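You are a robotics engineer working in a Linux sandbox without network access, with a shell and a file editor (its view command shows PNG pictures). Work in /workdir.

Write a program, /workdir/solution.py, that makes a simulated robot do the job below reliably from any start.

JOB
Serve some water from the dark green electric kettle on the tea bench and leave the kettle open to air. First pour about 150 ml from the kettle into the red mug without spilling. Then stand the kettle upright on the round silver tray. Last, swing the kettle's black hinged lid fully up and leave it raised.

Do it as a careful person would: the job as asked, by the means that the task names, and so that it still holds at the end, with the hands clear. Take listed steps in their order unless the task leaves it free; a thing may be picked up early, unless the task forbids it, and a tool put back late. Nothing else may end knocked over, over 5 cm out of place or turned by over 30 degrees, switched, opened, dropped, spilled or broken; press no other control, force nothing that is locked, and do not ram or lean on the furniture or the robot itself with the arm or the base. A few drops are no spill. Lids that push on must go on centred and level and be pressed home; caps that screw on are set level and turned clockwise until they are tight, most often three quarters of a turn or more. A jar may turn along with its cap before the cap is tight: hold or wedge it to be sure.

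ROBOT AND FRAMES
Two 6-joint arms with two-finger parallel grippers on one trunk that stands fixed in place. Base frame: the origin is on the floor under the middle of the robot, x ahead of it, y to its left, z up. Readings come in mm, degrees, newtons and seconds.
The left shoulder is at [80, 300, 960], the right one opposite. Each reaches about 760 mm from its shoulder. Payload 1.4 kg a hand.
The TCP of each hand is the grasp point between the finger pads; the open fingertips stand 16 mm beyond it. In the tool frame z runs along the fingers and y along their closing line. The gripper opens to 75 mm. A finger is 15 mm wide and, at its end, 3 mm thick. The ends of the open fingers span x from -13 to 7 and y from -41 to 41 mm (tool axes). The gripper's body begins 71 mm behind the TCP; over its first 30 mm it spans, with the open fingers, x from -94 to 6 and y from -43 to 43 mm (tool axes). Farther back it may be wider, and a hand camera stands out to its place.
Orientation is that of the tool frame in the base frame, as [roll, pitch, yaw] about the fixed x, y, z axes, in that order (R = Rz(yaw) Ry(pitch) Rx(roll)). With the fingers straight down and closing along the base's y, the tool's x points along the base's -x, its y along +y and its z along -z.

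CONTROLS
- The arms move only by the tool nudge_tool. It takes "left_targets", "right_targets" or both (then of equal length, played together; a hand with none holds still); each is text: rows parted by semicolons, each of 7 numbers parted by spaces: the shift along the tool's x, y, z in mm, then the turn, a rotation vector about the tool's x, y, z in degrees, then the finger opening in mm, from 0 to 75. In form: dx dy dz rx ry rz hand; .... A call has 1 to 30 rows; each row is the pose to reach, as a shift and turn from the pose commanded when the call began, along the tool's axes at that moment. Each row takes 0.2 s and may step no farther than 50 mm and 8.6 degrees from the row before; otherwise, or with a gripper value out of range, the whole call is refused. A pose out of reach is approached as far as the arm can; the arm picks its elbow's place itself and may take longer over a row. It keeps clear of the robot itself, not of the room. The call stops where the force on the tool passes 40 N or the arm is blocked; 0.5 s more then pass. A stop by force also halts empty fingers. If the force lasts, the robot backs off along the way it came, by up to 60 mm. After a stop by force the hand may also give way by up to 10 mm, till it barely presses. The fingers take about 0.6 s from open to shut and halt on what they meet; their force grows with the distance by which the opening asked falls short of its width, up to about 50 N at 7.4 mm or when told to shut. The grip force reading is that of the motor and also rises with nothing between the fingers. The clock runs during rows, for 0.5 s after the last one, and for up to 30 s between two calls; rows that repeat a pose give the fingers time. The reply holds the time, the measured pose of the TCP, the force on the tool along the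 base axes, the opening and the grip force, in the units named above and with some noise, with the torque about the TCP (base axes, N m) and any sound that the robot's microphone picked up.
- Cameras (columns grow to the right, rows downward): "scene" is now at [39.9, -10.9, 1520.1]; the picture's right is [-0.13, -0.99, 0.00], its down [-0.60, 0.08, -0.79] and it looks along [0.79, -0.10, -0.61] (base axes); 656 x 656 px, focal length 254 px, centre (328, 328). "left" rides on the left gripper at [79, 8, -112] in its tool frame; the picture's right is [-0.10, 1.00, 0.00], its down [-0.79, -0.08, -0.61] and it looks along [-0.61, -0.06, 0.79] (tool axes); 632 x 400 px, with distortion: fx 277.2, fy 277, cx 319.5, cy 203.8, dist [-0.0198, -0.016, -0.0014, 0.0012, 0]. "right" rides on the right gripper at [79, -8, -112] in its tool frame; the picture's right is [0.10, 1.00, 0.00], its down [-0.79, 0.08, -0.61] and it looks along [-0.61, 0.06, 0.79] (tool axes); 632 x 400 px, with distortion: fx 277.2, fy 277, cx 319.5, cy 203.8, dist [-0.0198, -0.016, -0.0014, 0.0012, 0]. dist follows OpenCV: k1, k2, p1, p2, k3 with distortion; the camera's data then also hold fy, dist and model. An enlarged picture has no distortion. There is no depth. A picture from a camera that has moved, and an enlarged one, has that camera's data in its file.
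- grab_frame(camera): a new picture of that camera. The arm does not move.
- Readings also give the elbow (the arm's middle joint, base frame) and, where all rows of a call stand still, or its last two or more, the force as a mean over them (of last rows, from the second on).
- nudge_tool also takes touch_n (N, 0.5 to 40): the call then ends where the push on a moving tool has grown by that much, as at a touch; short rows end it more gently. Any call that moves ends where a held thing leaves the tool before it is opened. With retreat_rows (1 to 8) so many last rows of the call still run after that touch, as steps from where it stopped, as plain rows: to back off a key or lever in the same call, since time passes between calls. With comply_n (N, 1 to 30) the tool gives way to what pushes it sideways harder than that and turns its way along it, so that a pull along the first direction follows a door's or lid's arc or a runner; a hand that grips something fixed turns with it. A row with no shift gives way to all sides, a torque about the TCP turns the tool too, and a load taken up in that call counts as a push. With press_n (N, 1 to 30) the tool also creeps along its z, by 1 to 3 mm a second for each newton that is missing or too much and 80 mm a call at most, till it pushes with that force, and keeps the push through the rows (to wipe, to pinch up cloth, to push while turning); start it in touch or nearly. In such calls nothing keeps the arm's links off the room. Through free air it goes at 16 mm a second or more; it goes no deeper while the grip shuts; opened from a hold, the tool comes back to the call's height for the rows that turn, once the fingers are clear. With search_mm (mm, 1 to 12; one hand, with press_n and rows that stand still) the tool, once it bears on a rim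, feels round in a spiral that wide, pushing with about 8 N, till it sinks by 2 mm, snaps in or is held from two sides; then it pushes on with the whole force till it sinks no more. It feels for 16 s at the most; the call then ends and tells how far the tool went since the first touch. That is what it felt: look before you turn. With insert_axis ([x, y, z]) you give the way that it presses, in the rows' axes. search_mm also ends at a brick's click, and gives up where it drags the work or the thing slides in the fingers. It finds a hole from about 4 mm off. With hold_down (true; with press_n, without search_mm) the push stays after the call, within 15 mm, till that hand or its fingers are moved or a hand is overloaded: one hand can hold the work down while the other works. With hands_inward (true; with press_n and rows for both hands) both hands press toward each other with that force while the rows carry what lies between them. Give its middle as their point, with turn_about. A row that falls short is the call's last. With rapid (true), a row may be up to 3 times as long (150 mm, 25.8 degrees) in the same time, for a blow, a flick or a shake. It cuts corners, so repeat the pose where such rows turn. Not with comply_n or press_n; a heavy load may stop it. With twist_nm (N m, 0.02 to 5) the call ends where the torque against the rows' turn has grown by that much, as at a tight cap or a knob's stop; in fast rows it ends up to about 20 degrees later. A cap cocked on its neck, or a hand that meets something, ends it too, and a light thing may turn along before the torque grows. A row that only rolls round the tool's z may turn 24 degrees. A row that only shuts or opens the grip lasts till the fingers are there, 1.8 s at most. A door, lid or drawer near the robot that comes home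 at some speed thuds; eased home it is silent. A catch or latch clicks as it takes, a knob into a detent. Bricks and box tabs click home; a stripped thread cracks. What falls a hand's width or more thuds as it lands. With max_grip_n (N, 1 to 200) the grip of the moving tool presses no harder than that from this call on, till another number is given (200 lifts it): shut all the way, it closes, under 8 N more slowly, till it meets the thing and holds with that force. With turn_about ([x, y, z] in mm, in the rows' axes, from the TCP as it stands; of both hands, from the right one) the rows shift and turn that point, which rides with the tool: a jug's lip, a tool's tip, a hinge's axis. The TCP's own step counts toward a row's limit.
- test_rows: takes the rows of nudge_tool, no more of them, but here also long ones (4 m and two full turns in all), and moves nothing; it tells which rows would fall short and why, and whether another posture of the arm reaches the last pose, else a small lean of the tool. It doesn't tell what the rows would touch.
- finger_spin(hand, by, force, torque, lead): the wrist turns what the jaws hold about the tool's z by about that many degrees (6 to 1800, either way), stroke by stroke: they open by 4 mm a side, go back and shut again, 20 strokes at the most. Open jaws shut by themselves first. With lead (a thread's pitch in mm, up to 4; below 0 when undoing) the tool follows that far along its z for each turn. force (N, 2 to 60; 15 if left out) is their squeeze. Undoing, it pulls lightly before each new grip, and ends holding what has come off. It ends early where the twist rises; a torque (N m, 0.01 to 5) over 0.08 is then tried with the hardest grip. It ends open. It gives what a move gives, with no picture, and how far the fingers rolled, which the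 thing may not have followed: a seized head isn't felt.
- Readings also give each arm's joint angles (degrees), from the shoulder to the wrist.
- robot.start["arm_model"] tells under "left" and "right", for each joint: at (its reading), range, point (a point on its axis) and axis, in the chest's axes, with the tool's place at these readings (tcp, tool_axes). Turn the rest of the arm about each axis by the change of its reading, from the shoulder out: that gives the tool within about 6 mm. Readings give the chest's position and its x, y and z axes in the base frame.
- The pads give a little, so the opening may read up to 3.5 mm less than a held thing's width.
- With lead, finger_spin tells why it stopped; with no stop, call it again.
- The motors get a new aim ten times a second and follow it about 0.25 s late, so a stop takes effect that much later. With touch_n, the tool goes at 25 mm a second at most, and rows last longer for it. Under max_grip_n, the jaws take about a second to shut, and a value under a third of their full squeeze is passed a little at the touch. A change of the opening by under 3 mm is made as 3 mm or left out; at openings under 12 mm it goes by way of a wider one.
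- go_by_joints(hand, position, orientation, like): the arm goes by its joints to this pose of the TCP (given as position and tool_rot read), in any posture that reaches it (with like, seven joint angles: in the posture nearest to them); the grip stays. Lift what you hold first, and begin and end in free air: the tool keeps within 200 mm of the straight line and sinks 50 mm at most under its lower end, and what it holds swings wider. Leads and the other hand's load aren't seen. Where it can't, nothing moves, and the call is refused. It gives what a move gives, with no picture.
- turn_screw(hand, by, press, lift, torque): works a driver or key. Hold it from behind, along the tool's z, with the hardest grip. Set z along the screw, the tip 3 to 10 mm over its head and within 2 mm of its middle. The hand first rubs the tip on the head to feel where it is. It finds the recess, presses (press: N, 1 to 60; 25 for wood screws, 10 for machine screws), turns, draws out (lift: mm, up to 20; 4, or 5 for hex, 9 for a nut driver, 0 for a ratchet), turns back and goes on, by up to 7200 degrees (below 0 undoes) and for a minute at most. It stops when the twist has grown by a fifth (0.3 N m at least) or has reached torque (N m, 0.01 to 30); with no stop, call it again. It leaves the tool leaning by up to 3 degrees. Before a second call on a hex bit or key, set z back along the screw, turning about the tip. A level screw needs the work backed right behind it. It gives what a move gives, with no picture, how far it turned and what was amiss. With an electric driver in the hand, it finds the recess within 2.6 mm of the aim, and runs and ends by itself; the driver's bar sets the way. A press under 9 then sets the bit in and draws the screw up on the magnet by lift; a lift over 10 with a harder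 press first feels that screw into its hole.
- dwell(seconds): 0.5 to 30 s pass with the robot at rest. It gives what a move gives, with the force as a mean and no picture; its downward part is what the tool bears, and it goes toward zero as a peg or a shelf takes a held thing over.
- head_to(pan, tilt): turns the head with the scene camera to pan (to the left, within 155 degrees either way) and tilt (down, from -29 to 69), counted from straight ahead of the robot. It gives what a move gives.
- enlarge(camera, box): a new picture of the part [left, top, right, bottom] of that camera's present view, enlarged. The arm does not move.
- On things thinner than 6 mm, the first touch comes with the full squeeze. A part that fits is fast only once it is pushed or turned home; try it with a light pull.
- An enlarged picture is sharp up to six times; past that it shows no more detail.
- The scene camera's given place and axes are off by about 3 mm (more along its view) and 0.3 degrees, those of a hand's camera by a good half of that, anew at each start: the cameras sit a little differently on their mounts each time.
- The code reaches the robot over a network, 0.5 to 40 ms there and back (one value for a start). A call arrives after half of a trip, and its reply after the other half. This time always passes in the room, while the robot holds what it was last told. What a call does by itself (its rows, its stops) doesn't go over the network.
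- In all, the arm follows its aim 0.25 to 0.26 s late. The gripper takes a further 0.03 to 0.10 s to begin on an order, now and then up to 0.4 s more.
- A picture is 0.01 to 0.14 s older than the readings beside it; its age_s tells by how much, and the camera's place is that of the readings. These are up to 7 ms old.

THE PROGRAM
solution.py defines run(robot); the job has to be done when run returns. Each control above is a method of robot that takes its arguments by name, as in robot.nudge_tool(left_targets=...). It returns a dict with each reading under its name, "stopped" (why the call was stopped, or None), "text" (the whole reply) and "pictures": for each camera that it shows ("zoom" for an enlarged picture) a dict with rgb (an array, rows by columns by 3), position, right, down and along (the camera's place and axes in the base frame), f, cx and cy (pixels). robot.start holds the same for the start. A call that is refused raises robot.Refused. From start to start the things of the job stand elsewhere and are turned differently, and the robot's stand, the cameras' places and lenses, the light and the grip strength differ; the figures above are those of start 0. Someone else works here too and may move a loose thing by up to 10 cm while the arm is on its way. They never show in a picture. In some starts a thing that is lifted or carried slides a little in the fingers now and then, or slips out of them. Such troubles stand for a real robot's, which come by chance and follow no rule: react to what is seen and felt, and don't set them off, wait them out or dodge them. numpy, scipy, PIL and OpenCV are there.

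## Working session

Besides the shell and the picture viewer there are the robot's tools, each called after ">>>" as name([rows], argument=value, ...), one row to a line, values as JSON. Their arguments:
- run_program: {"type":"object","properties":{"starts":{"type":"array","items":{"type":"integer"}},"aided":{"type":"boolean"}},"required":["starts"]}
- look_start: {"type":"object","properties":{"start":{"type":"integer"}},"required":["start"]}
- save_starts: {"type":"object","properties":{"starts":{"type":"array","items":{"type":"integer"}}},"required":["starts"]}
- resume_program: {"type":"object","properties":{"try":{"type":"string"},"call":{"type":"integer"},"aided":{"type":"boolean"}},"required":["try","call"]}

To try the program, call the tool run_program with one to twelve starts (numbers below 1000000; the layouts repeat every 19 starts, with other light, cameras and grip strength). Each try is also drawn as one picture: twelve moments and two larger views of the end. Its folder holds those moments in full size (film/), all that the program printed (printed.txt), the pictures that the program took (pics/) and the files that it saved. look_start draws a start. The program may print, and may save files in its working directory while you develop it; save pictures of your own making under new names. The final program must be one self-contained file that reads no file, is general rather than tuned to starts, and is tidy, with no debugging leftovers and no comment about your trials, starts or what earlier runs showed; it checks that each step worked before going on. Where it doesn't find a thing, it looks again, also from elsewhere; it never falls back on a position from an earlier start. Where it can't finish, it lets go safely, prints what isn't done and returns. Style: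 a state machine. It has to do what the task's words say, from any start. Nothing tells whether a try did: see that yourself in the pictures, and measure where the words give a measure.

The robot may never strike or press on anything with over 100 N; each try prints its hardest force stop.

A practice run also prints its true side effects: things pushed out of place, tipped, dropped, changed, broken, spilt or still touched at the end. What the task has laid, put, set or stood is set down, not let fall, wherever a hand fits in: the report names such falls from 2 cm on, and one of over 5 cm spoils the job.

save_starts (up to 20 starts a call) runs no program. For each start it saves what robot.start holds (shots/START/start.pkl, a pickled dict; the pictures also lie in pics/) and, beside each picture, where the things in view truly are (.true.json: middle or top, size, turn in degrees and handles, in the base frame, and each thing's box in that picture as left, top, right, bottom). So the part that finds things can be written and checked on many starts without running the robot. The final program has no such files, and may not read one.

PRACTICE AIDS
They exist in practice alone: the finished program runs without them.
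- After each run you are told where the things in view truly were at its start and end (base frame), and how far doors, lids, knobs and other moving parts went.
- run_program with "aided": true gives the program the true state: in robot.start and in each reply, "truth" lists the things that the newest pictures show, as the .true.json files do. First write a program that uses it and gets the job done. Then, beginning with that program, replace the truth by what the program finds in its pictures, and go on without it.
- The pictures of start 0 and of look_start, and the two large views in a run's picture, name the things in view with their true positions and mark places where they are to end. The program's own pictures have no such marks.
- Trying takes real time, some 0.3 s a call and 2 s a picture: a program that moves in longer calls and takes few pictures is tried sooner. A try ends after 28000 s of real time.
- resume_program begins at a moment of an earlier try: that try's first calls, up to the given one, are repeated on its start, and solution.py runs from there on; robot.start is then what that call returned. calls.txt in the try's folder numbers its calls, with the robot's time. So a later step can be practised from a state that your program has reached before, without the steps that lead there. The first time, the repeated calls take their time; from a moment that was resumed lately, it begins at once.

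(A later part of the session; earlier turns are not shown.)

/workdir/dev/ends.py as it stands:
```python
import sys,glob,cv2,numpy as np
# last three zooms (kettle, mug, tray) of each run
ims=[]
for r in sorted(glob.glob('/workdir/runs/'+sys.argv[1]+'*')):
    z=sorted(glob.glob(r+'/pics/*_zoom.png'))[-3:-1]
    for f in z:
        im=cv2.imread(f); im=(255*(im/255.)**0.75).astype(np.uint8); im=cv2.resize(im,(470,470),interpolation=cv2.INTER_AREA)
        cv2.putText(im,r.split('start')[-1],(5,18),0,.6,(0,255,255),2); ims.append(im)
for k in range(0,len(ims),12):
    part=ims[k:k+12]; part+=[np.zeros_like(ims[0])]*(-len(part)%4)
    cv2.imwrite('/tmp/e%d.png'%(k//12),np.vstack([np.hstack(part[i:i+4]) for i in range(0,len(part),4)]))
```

View /tmp/mugs69.png

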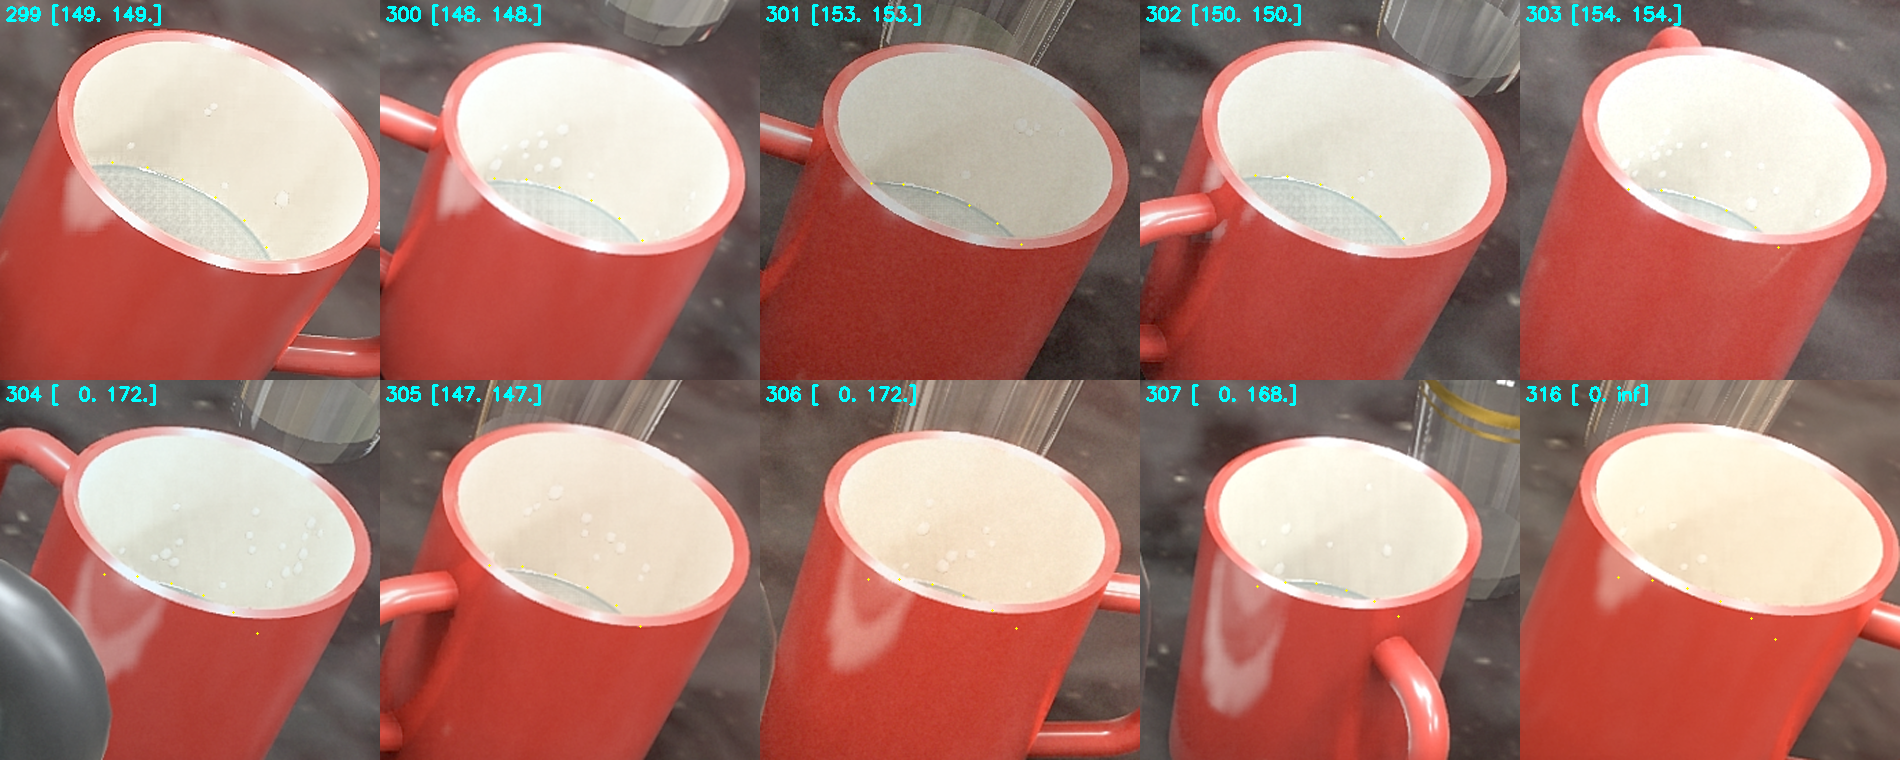

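View /tmp/tight69.png

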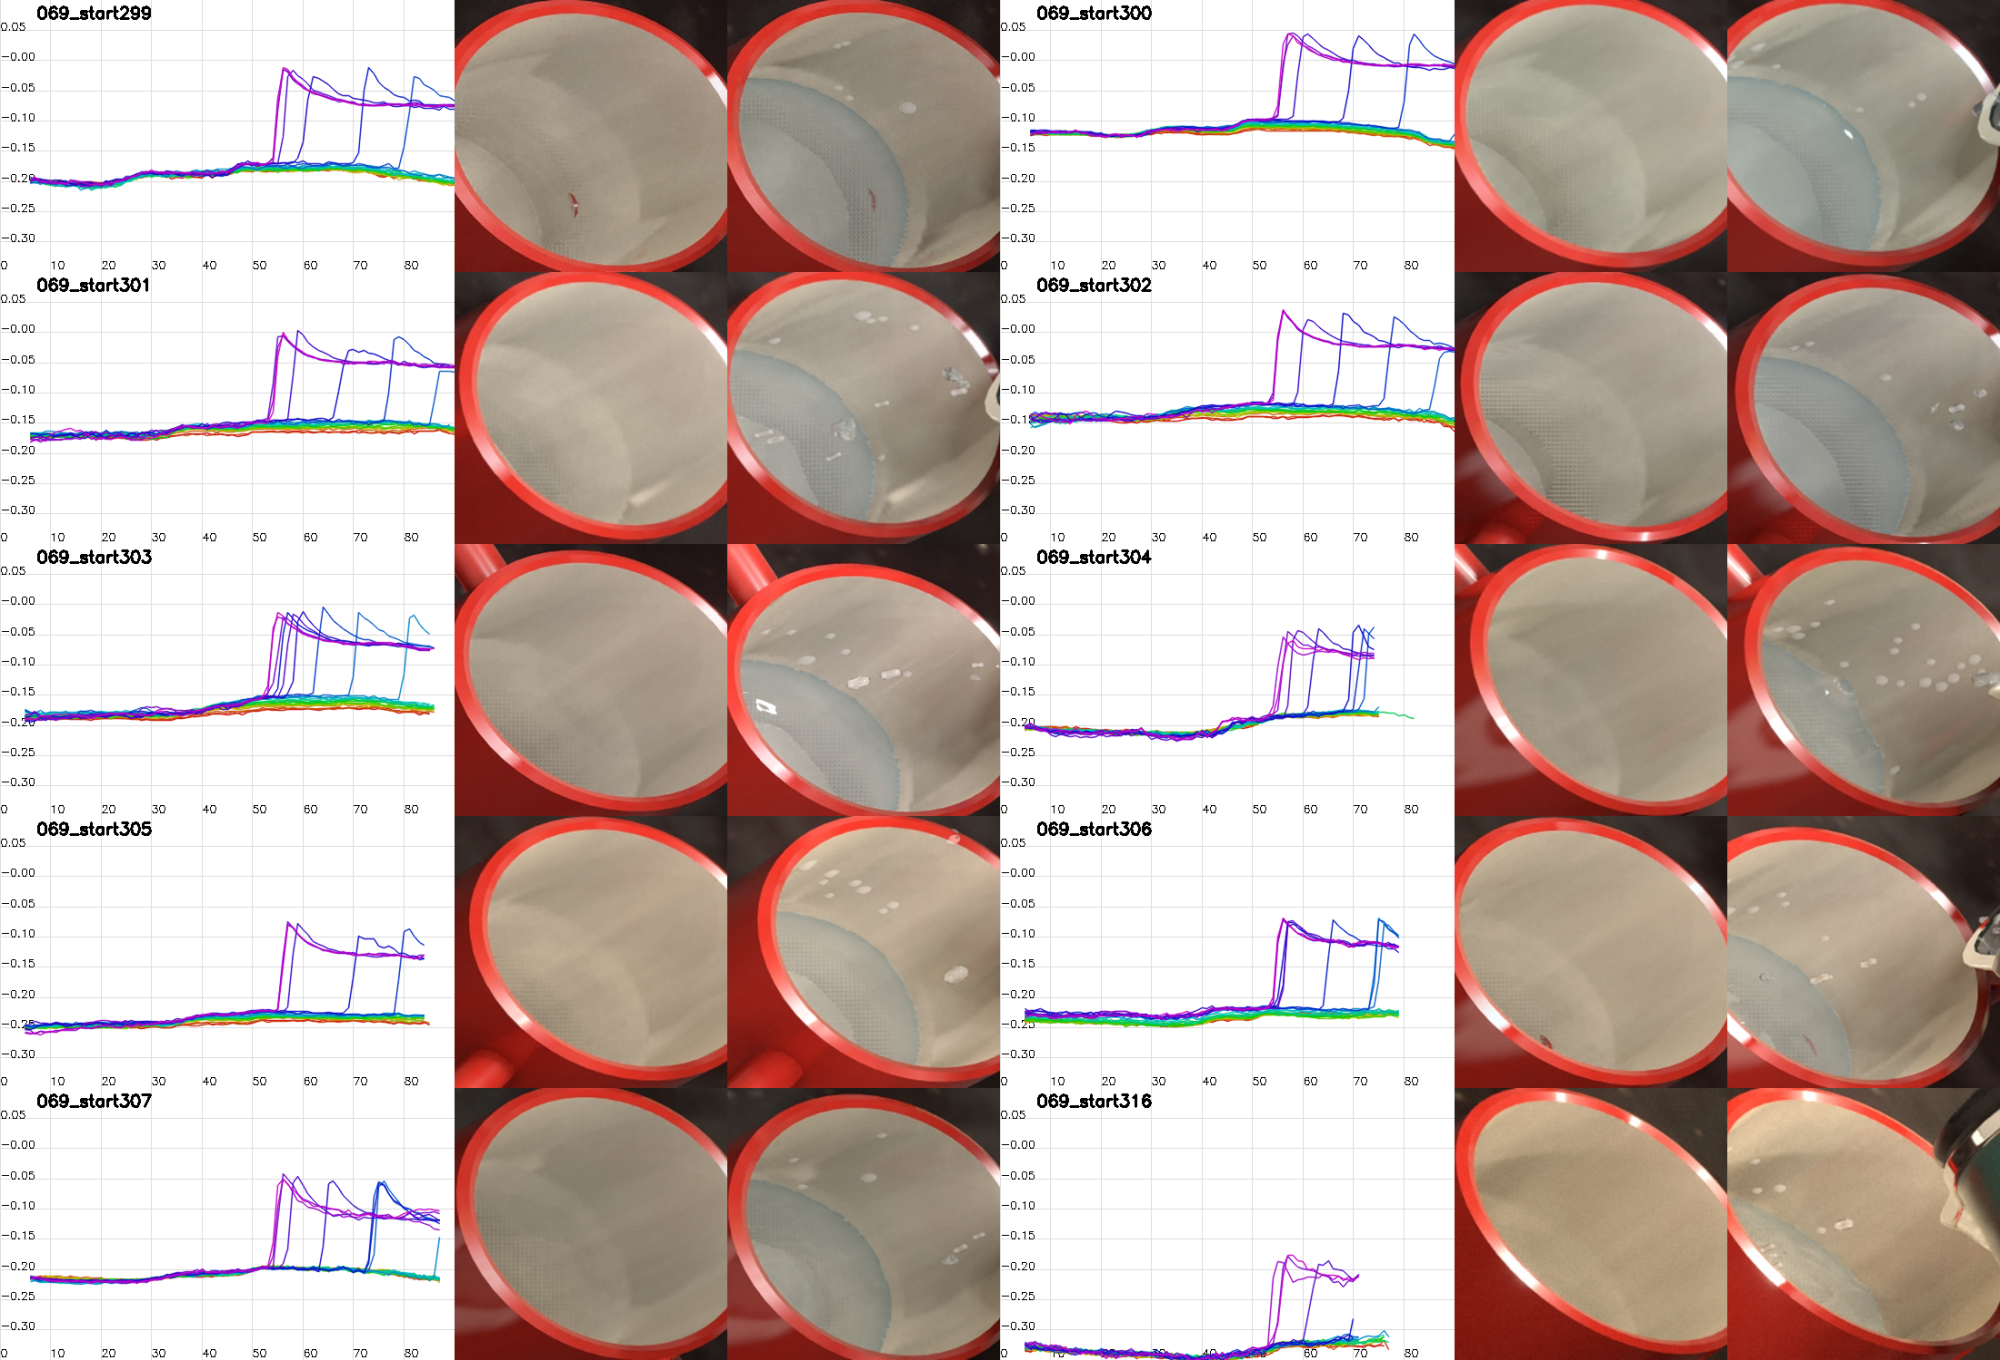

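View /tmp/e0.png

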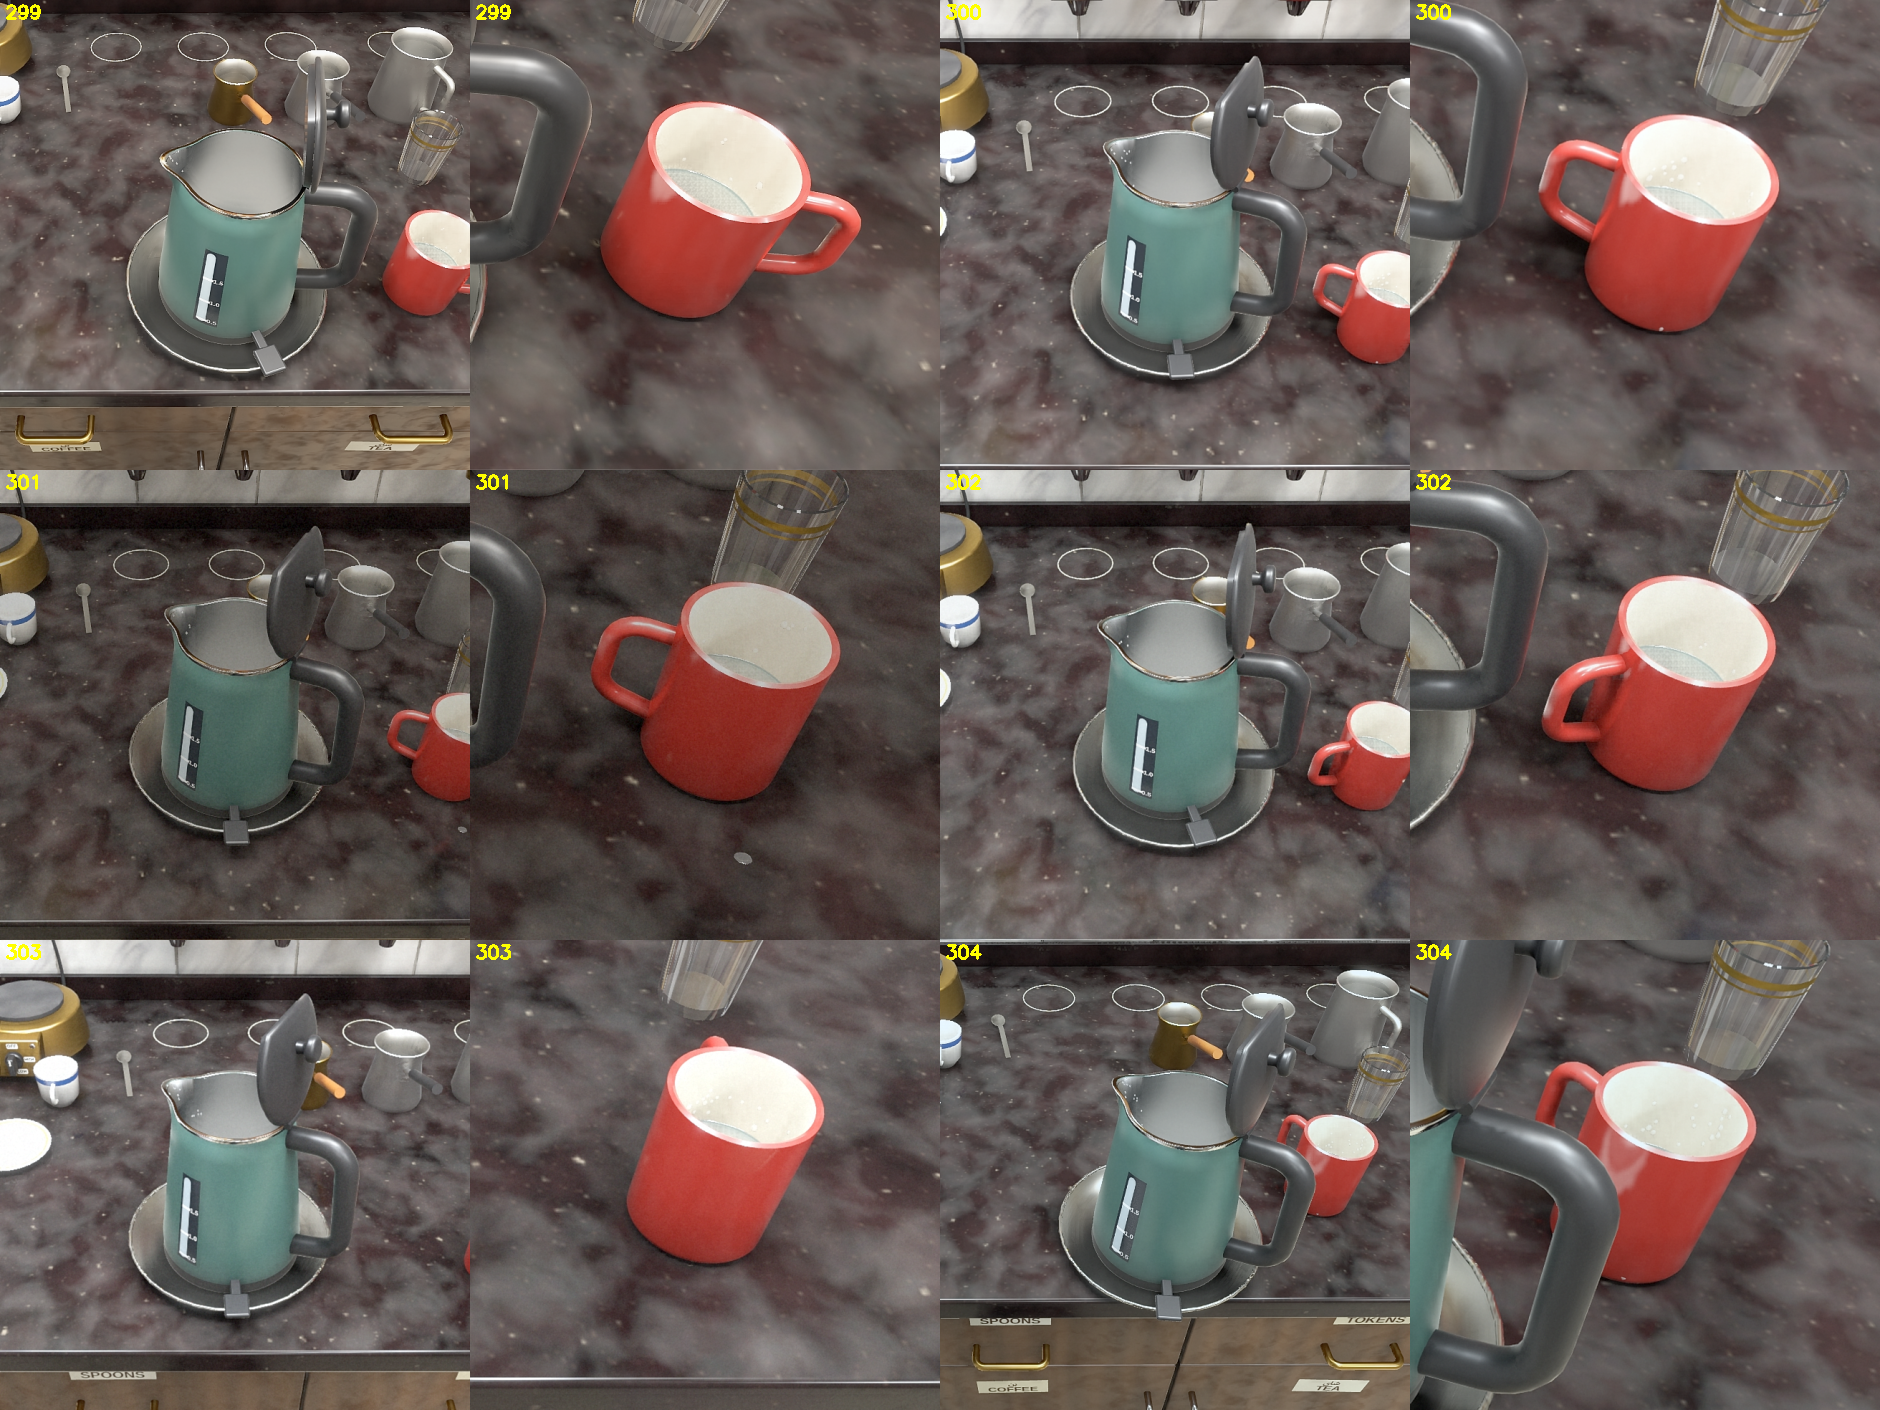

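View /tmp/e1.png

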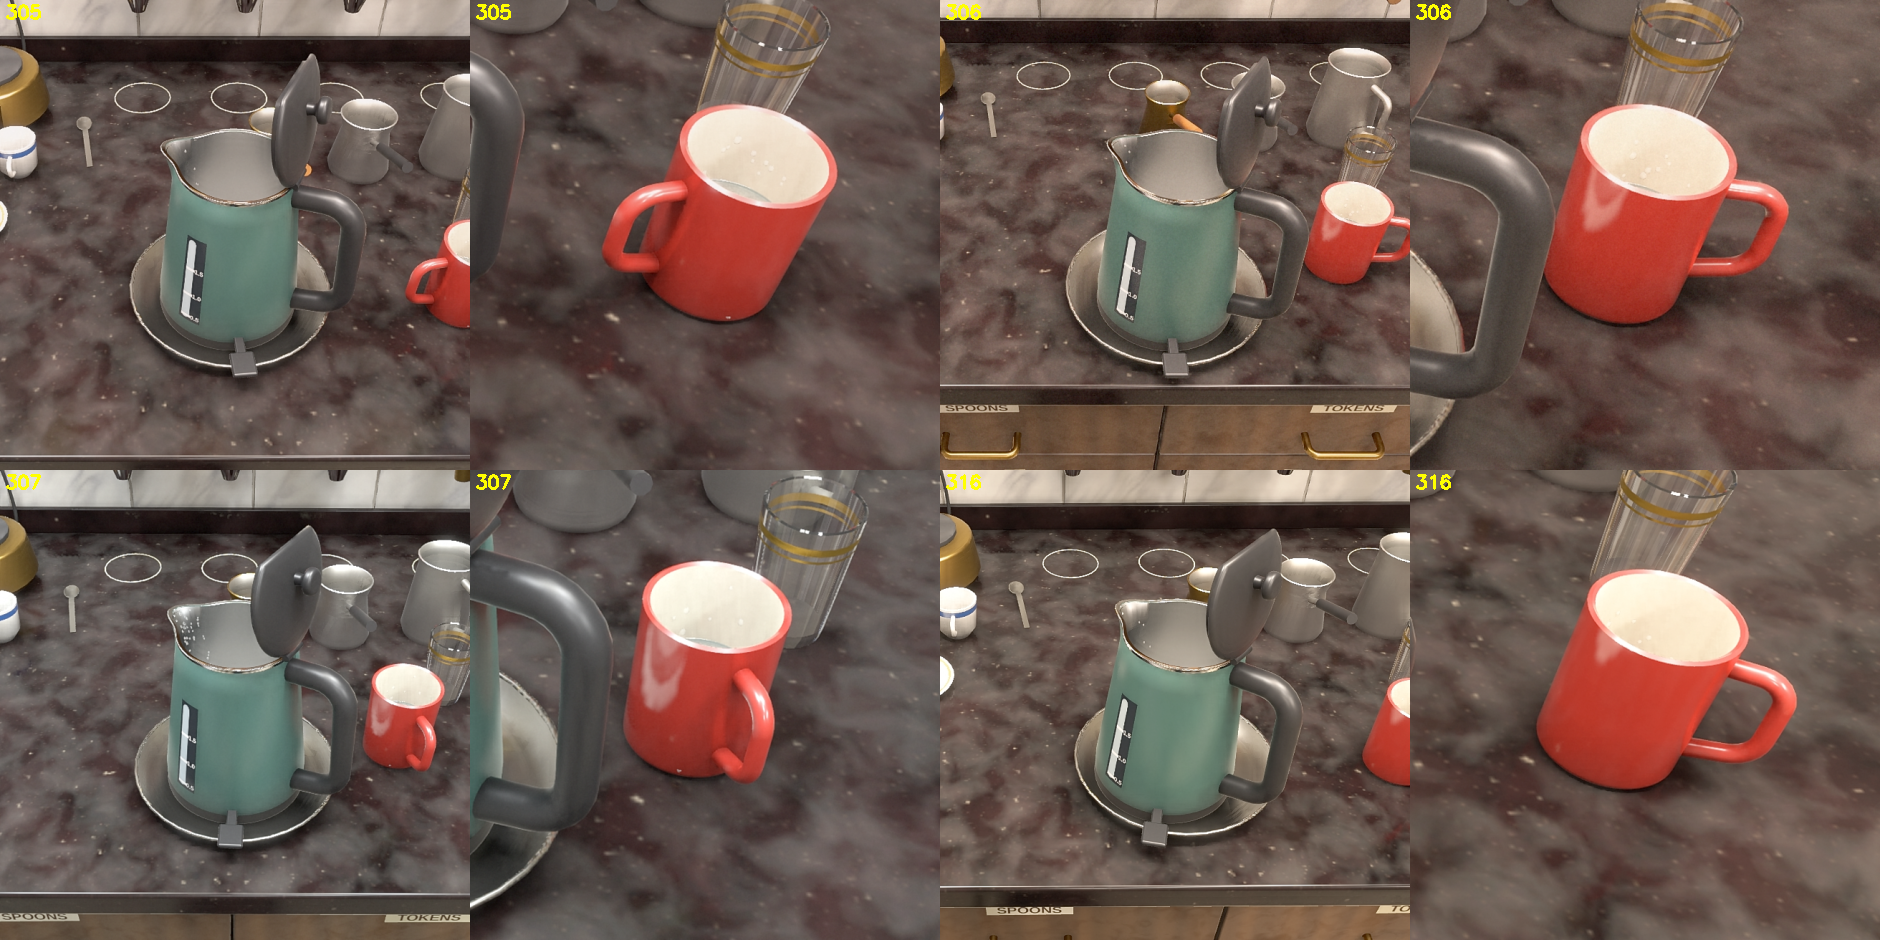

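```bash
cd /workdir && cmp solution.py final_069.py && echo same && python3 dev/tight.py 070 && cp /tmp/m.png /tmp/tight070.png && python3 dev/ends.py 070 && ls /tmp/e*.png
```

```text
same
070_start308 steps [ 1  1  1  1  1  1  1  1  0  1  1  0  0  1  1  1  1 14 15 14 14 14 14 14] p97 195 251 last [152. 152.]
070_start309 steps [ 1  2  1  1  1  1  1  1  1  1  1  1  1  1  1  1 13 13 14 14 14 14 14] p97 203 248 last [148. 148.]
070_start310 steps [ 1  2  1  0  0  1  1  1  1  1  1  1  1  1  1  1 16 15 15 15 15 16 15] p97 201 246 last [153. 153.]
070_start311 steps [ 1  1  1  1  1  1  1  1  1  1  1  1  1  1  1  1 15 15 15 15 15 16] p97 213 244 last [148. 148.]
070_start312 steps [ 1  1  1  1  1  1  1  1  1  1  1  1  1  1  1  1 16 15 15 14 14 14 14] p97 231 255 last [145. 145.]
070_start313 steps [ 2  2  2  2  2  2  2  2  2  2  2  2  2  2  2  2  8 15 14 15 14 15 15] p97 213 255 last [144. 144.]
070_start314 steps [ 1  1  1  1  1  1  1  1  1  1  1  1  1  1  1  1 10 13 12 14 13 13] p97 233 255 last [146. 146.]
070_start315 steps [ 1  1  1  0  1  1  1  1  1  1  1  1  1  1  1  1  2 14 13 13 13 13 14 14] p97 222 255 last [146. 146.]
070_start317 steps [ 1  1  1  1  1  1  1  1  1  1  1  1  2  1  1  1 15 14 14 14 14 14 14] p97 224 255 last [144. 144.]
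/tmp/e0.png
/tmp/e1.png
```

View /tmp/tight070.png

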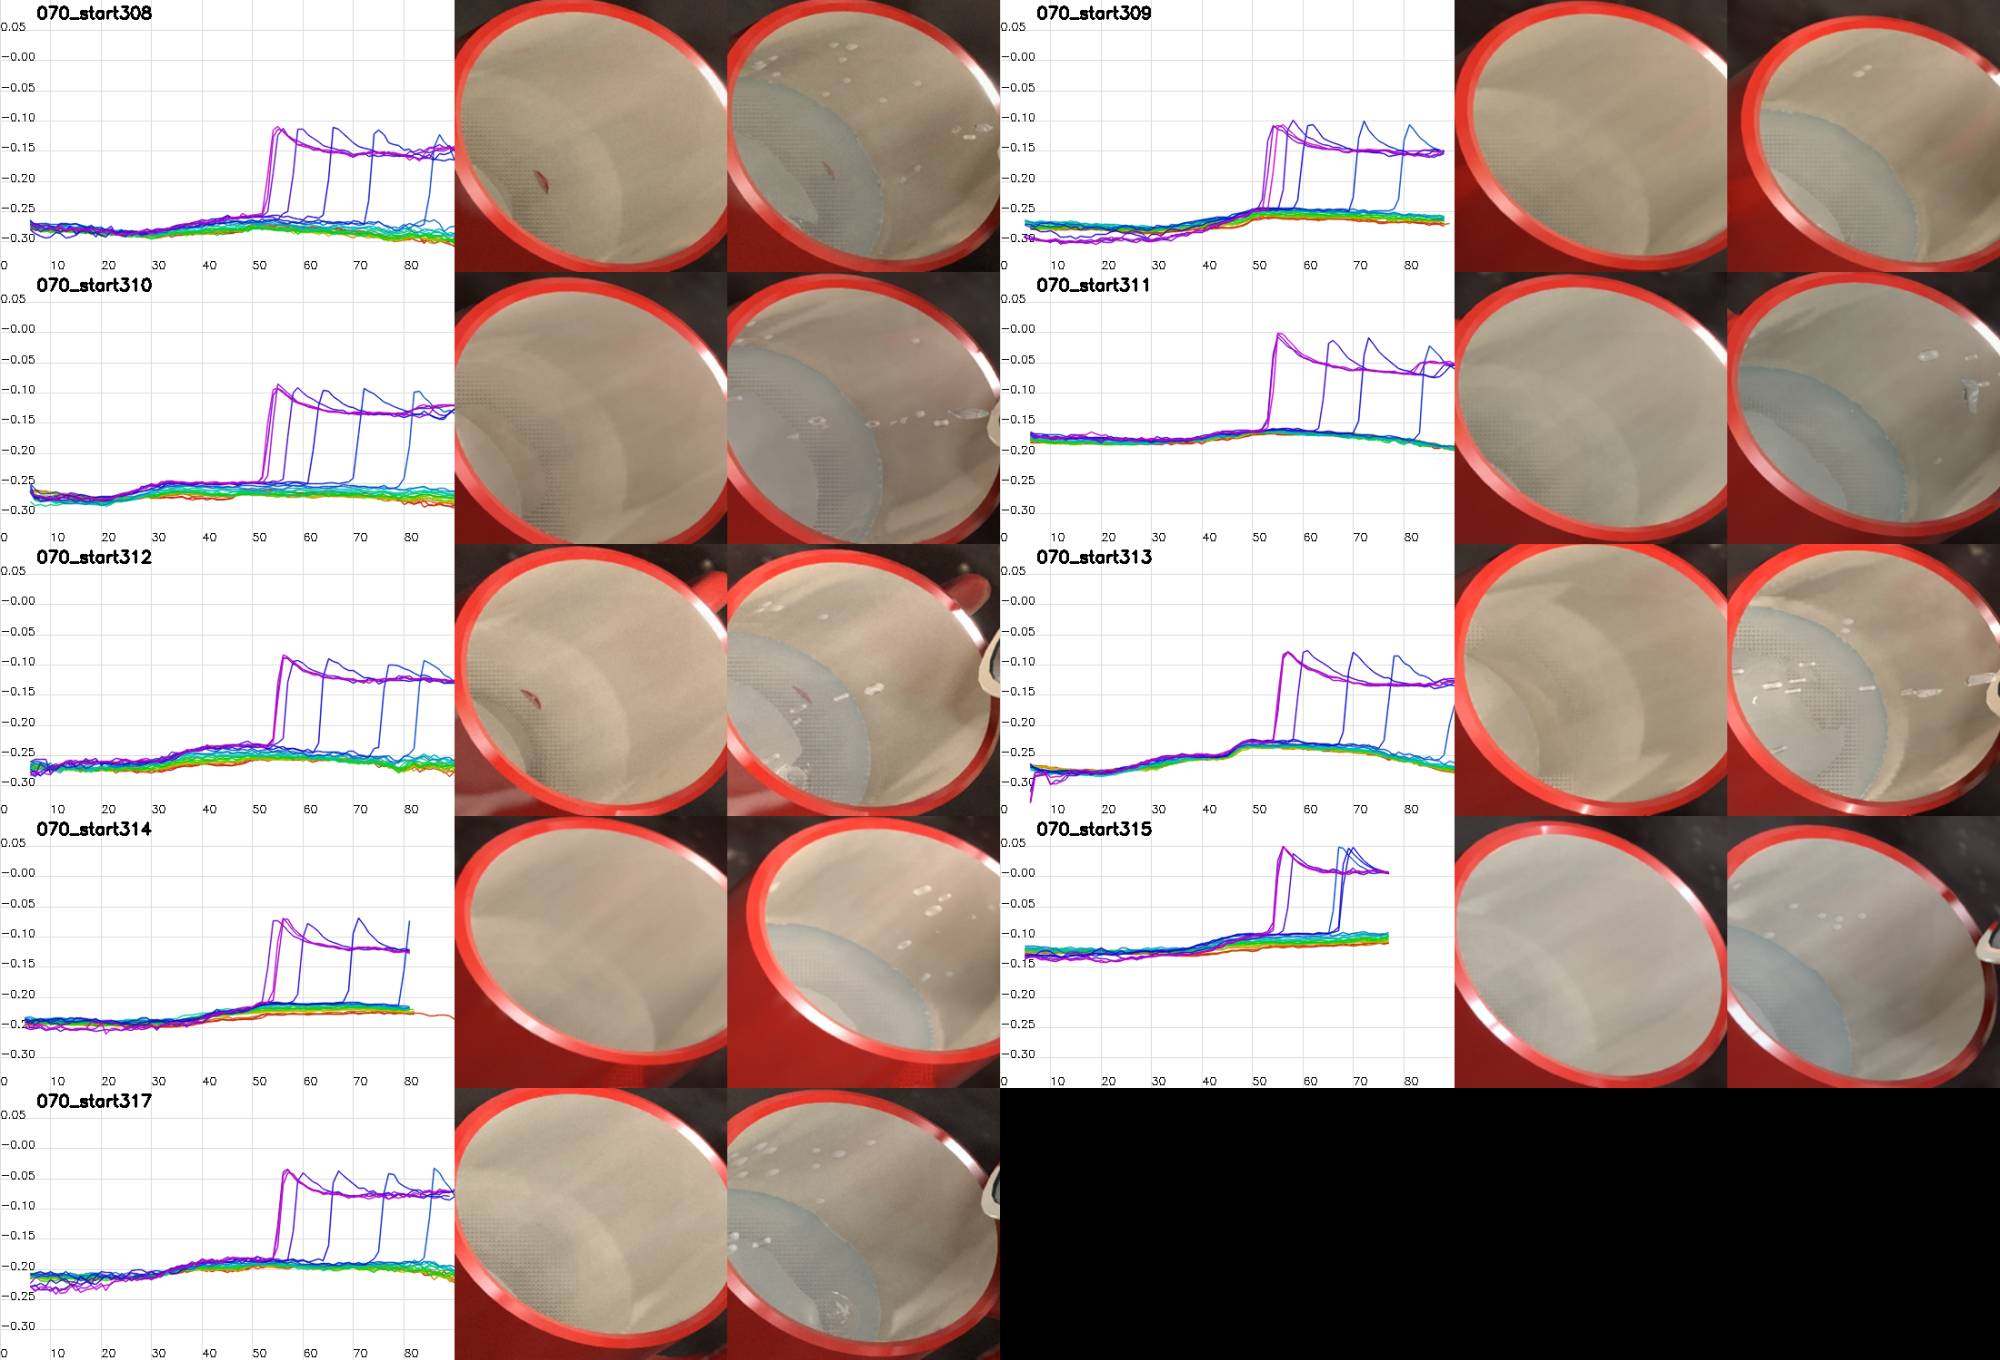

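View /tmp/e0.png

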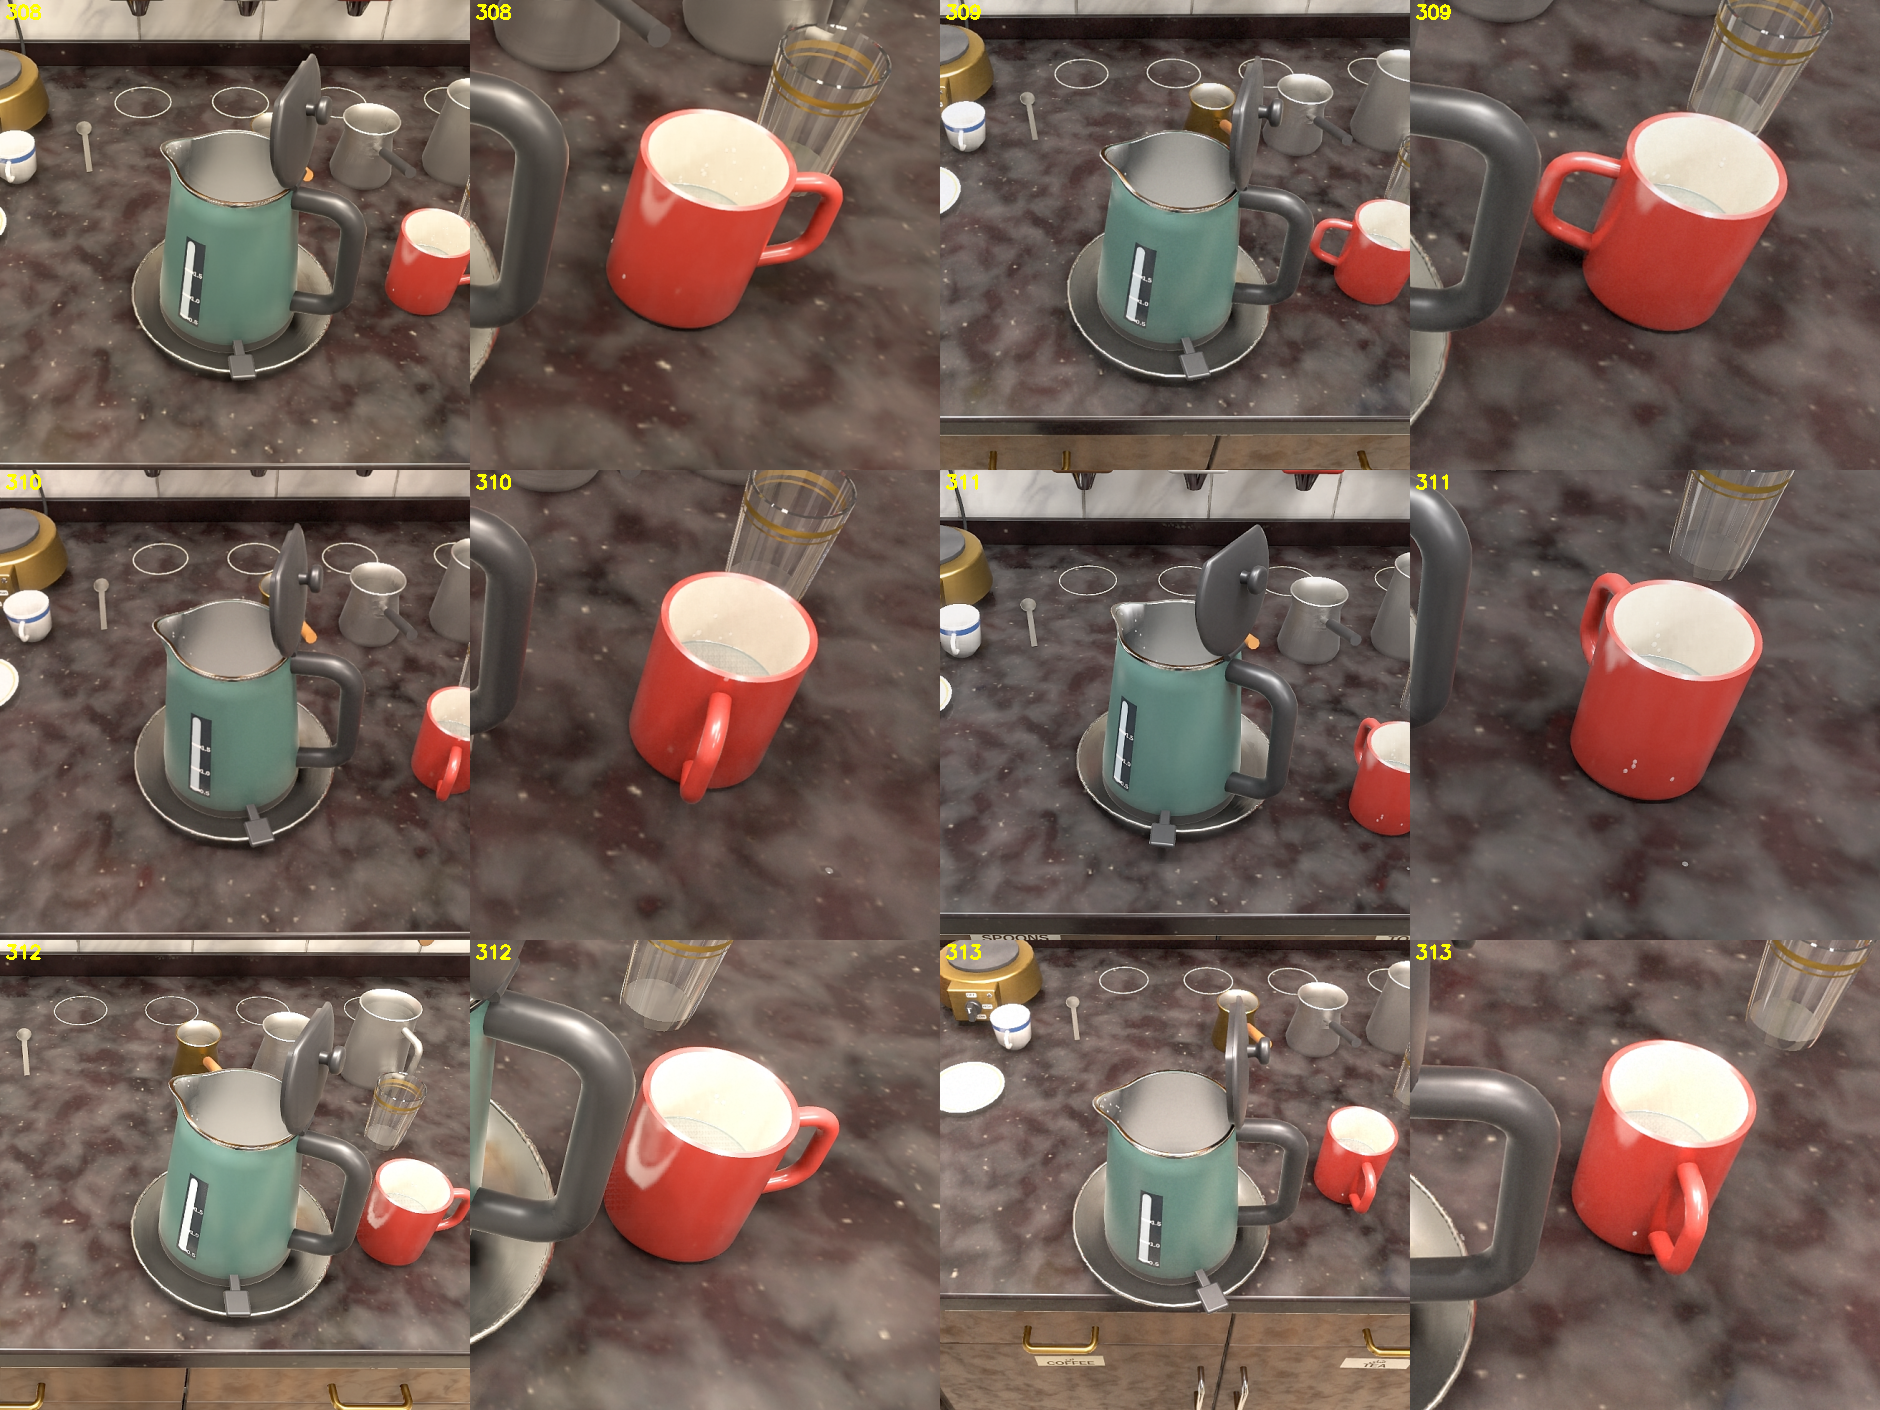

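View /tmp/e1.png

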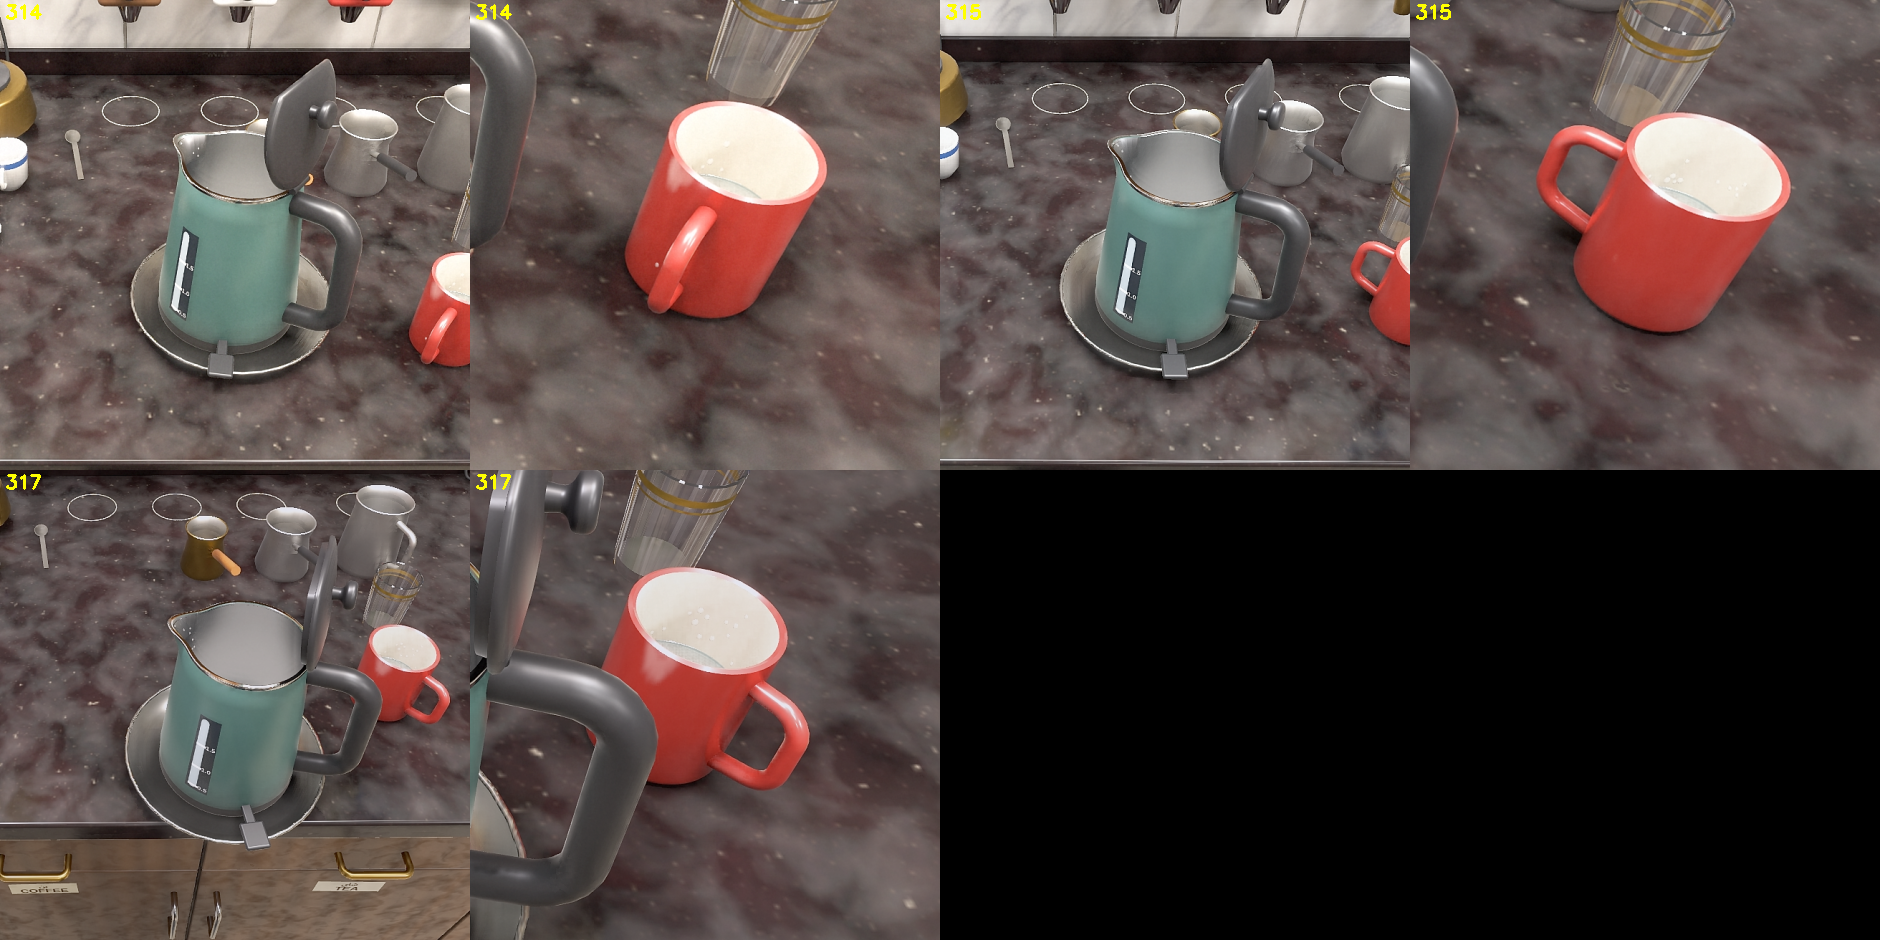

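```bash
cd /workdir && python3 -m py_compile solution.py && wc -l solution.py && grep -nE "open\(|pickle|truth|imwrite|imread|np\.save|np\.load|TODO|debug|start [0-9]+|trial" solution.py; grep -nE "^(import|from) " solution.py; sed -n 1,30p solution.py; for d in $(ls -d */069_start* */070_start* 2>/dev/null); do echo "$d: $(tail -n 1 $d/printed.txt)"; done
```

```text
1564 solution.py
7:import itertools
8:import math
9:from contextlib import suppress
10:from functools import partial
12:import cv2
13:import numpy as np
14:from scipy.optimize import least_squares
15:from scipy.spatial.distance import cdist
16:from scipy.spatial.transform import Rotation
"""Pours 150 ml from the green kettle into the red mug, stands the kettle on the tray, and raises its lid.

The head camera finds the things by fitting their outlines, and each hand is lined up by its own camera before it
grips. The right hand carries and pours while the left camera watches the spout and the water in the mug. Then the
right hand holds the kettle down while the left one frees the lid, and the left one swings the lid up.
"""
import itertools
import math
from contextlib import suppress
from functools import partial

import cv2
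import numpy as np
from scipy.optimize import least_squares
from scipy.spatial.distance import cdist
from scipy.spatial.transform import Rotation

# ---------------------------------------------------------------- geometry (mm, degrees, newtons)

UP = np.array([0.0, 0.0, 1.0])
NOTHING = np.zeros((0, 4))


def rot(axis, degrees):
    x, y, z = np.asarray(axis, float) / np.linalg.norm(axis)
    cross = np.array([[0, -z, y], [z, 0, -x], [-y, x, 0]])
    angle = math.radians(degrees)
    return np.eye(3) + math.sin(angle) * cross + (1 - math.cos(angle)) * cross @ cross


runs/069_start299: Done: about 145 ml poured.
runs/069_start300: Done: about 141 ml poured.
runs/069_start301: Done: about 147 ml poured.
runs/069_start302: Done: about 145 ml poured.
runs/069_start303: Done: about 150 ml poured.
runs/069_start304: Done: about 142 ml poured.
runs/069_start305: Done: about 141 ml poured.
runs/069_start306: Done: about 146 ml poured.
runs/069_start307: Done: about 146 ml poured.
runs/069_start316: Done: about 143 ml poured.
runs/070_start308: Done: about 151 ml poured.
runs/070_start309: Done: about 152 ml poured.
runs/070_start310: Done: about 152 ml poured.
runs/070_start311: Done: about 150 ml poured.
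runs/070_start312: Done: about 145 ml poured.
runs/070_start313: Done: about 144 ml poured.
runs/070_start314: Done: about 146 ml poured.
runs/070_start315: Done: about 146 ml poured.
runs/070_start317: Done: about 144 ml poured.
```

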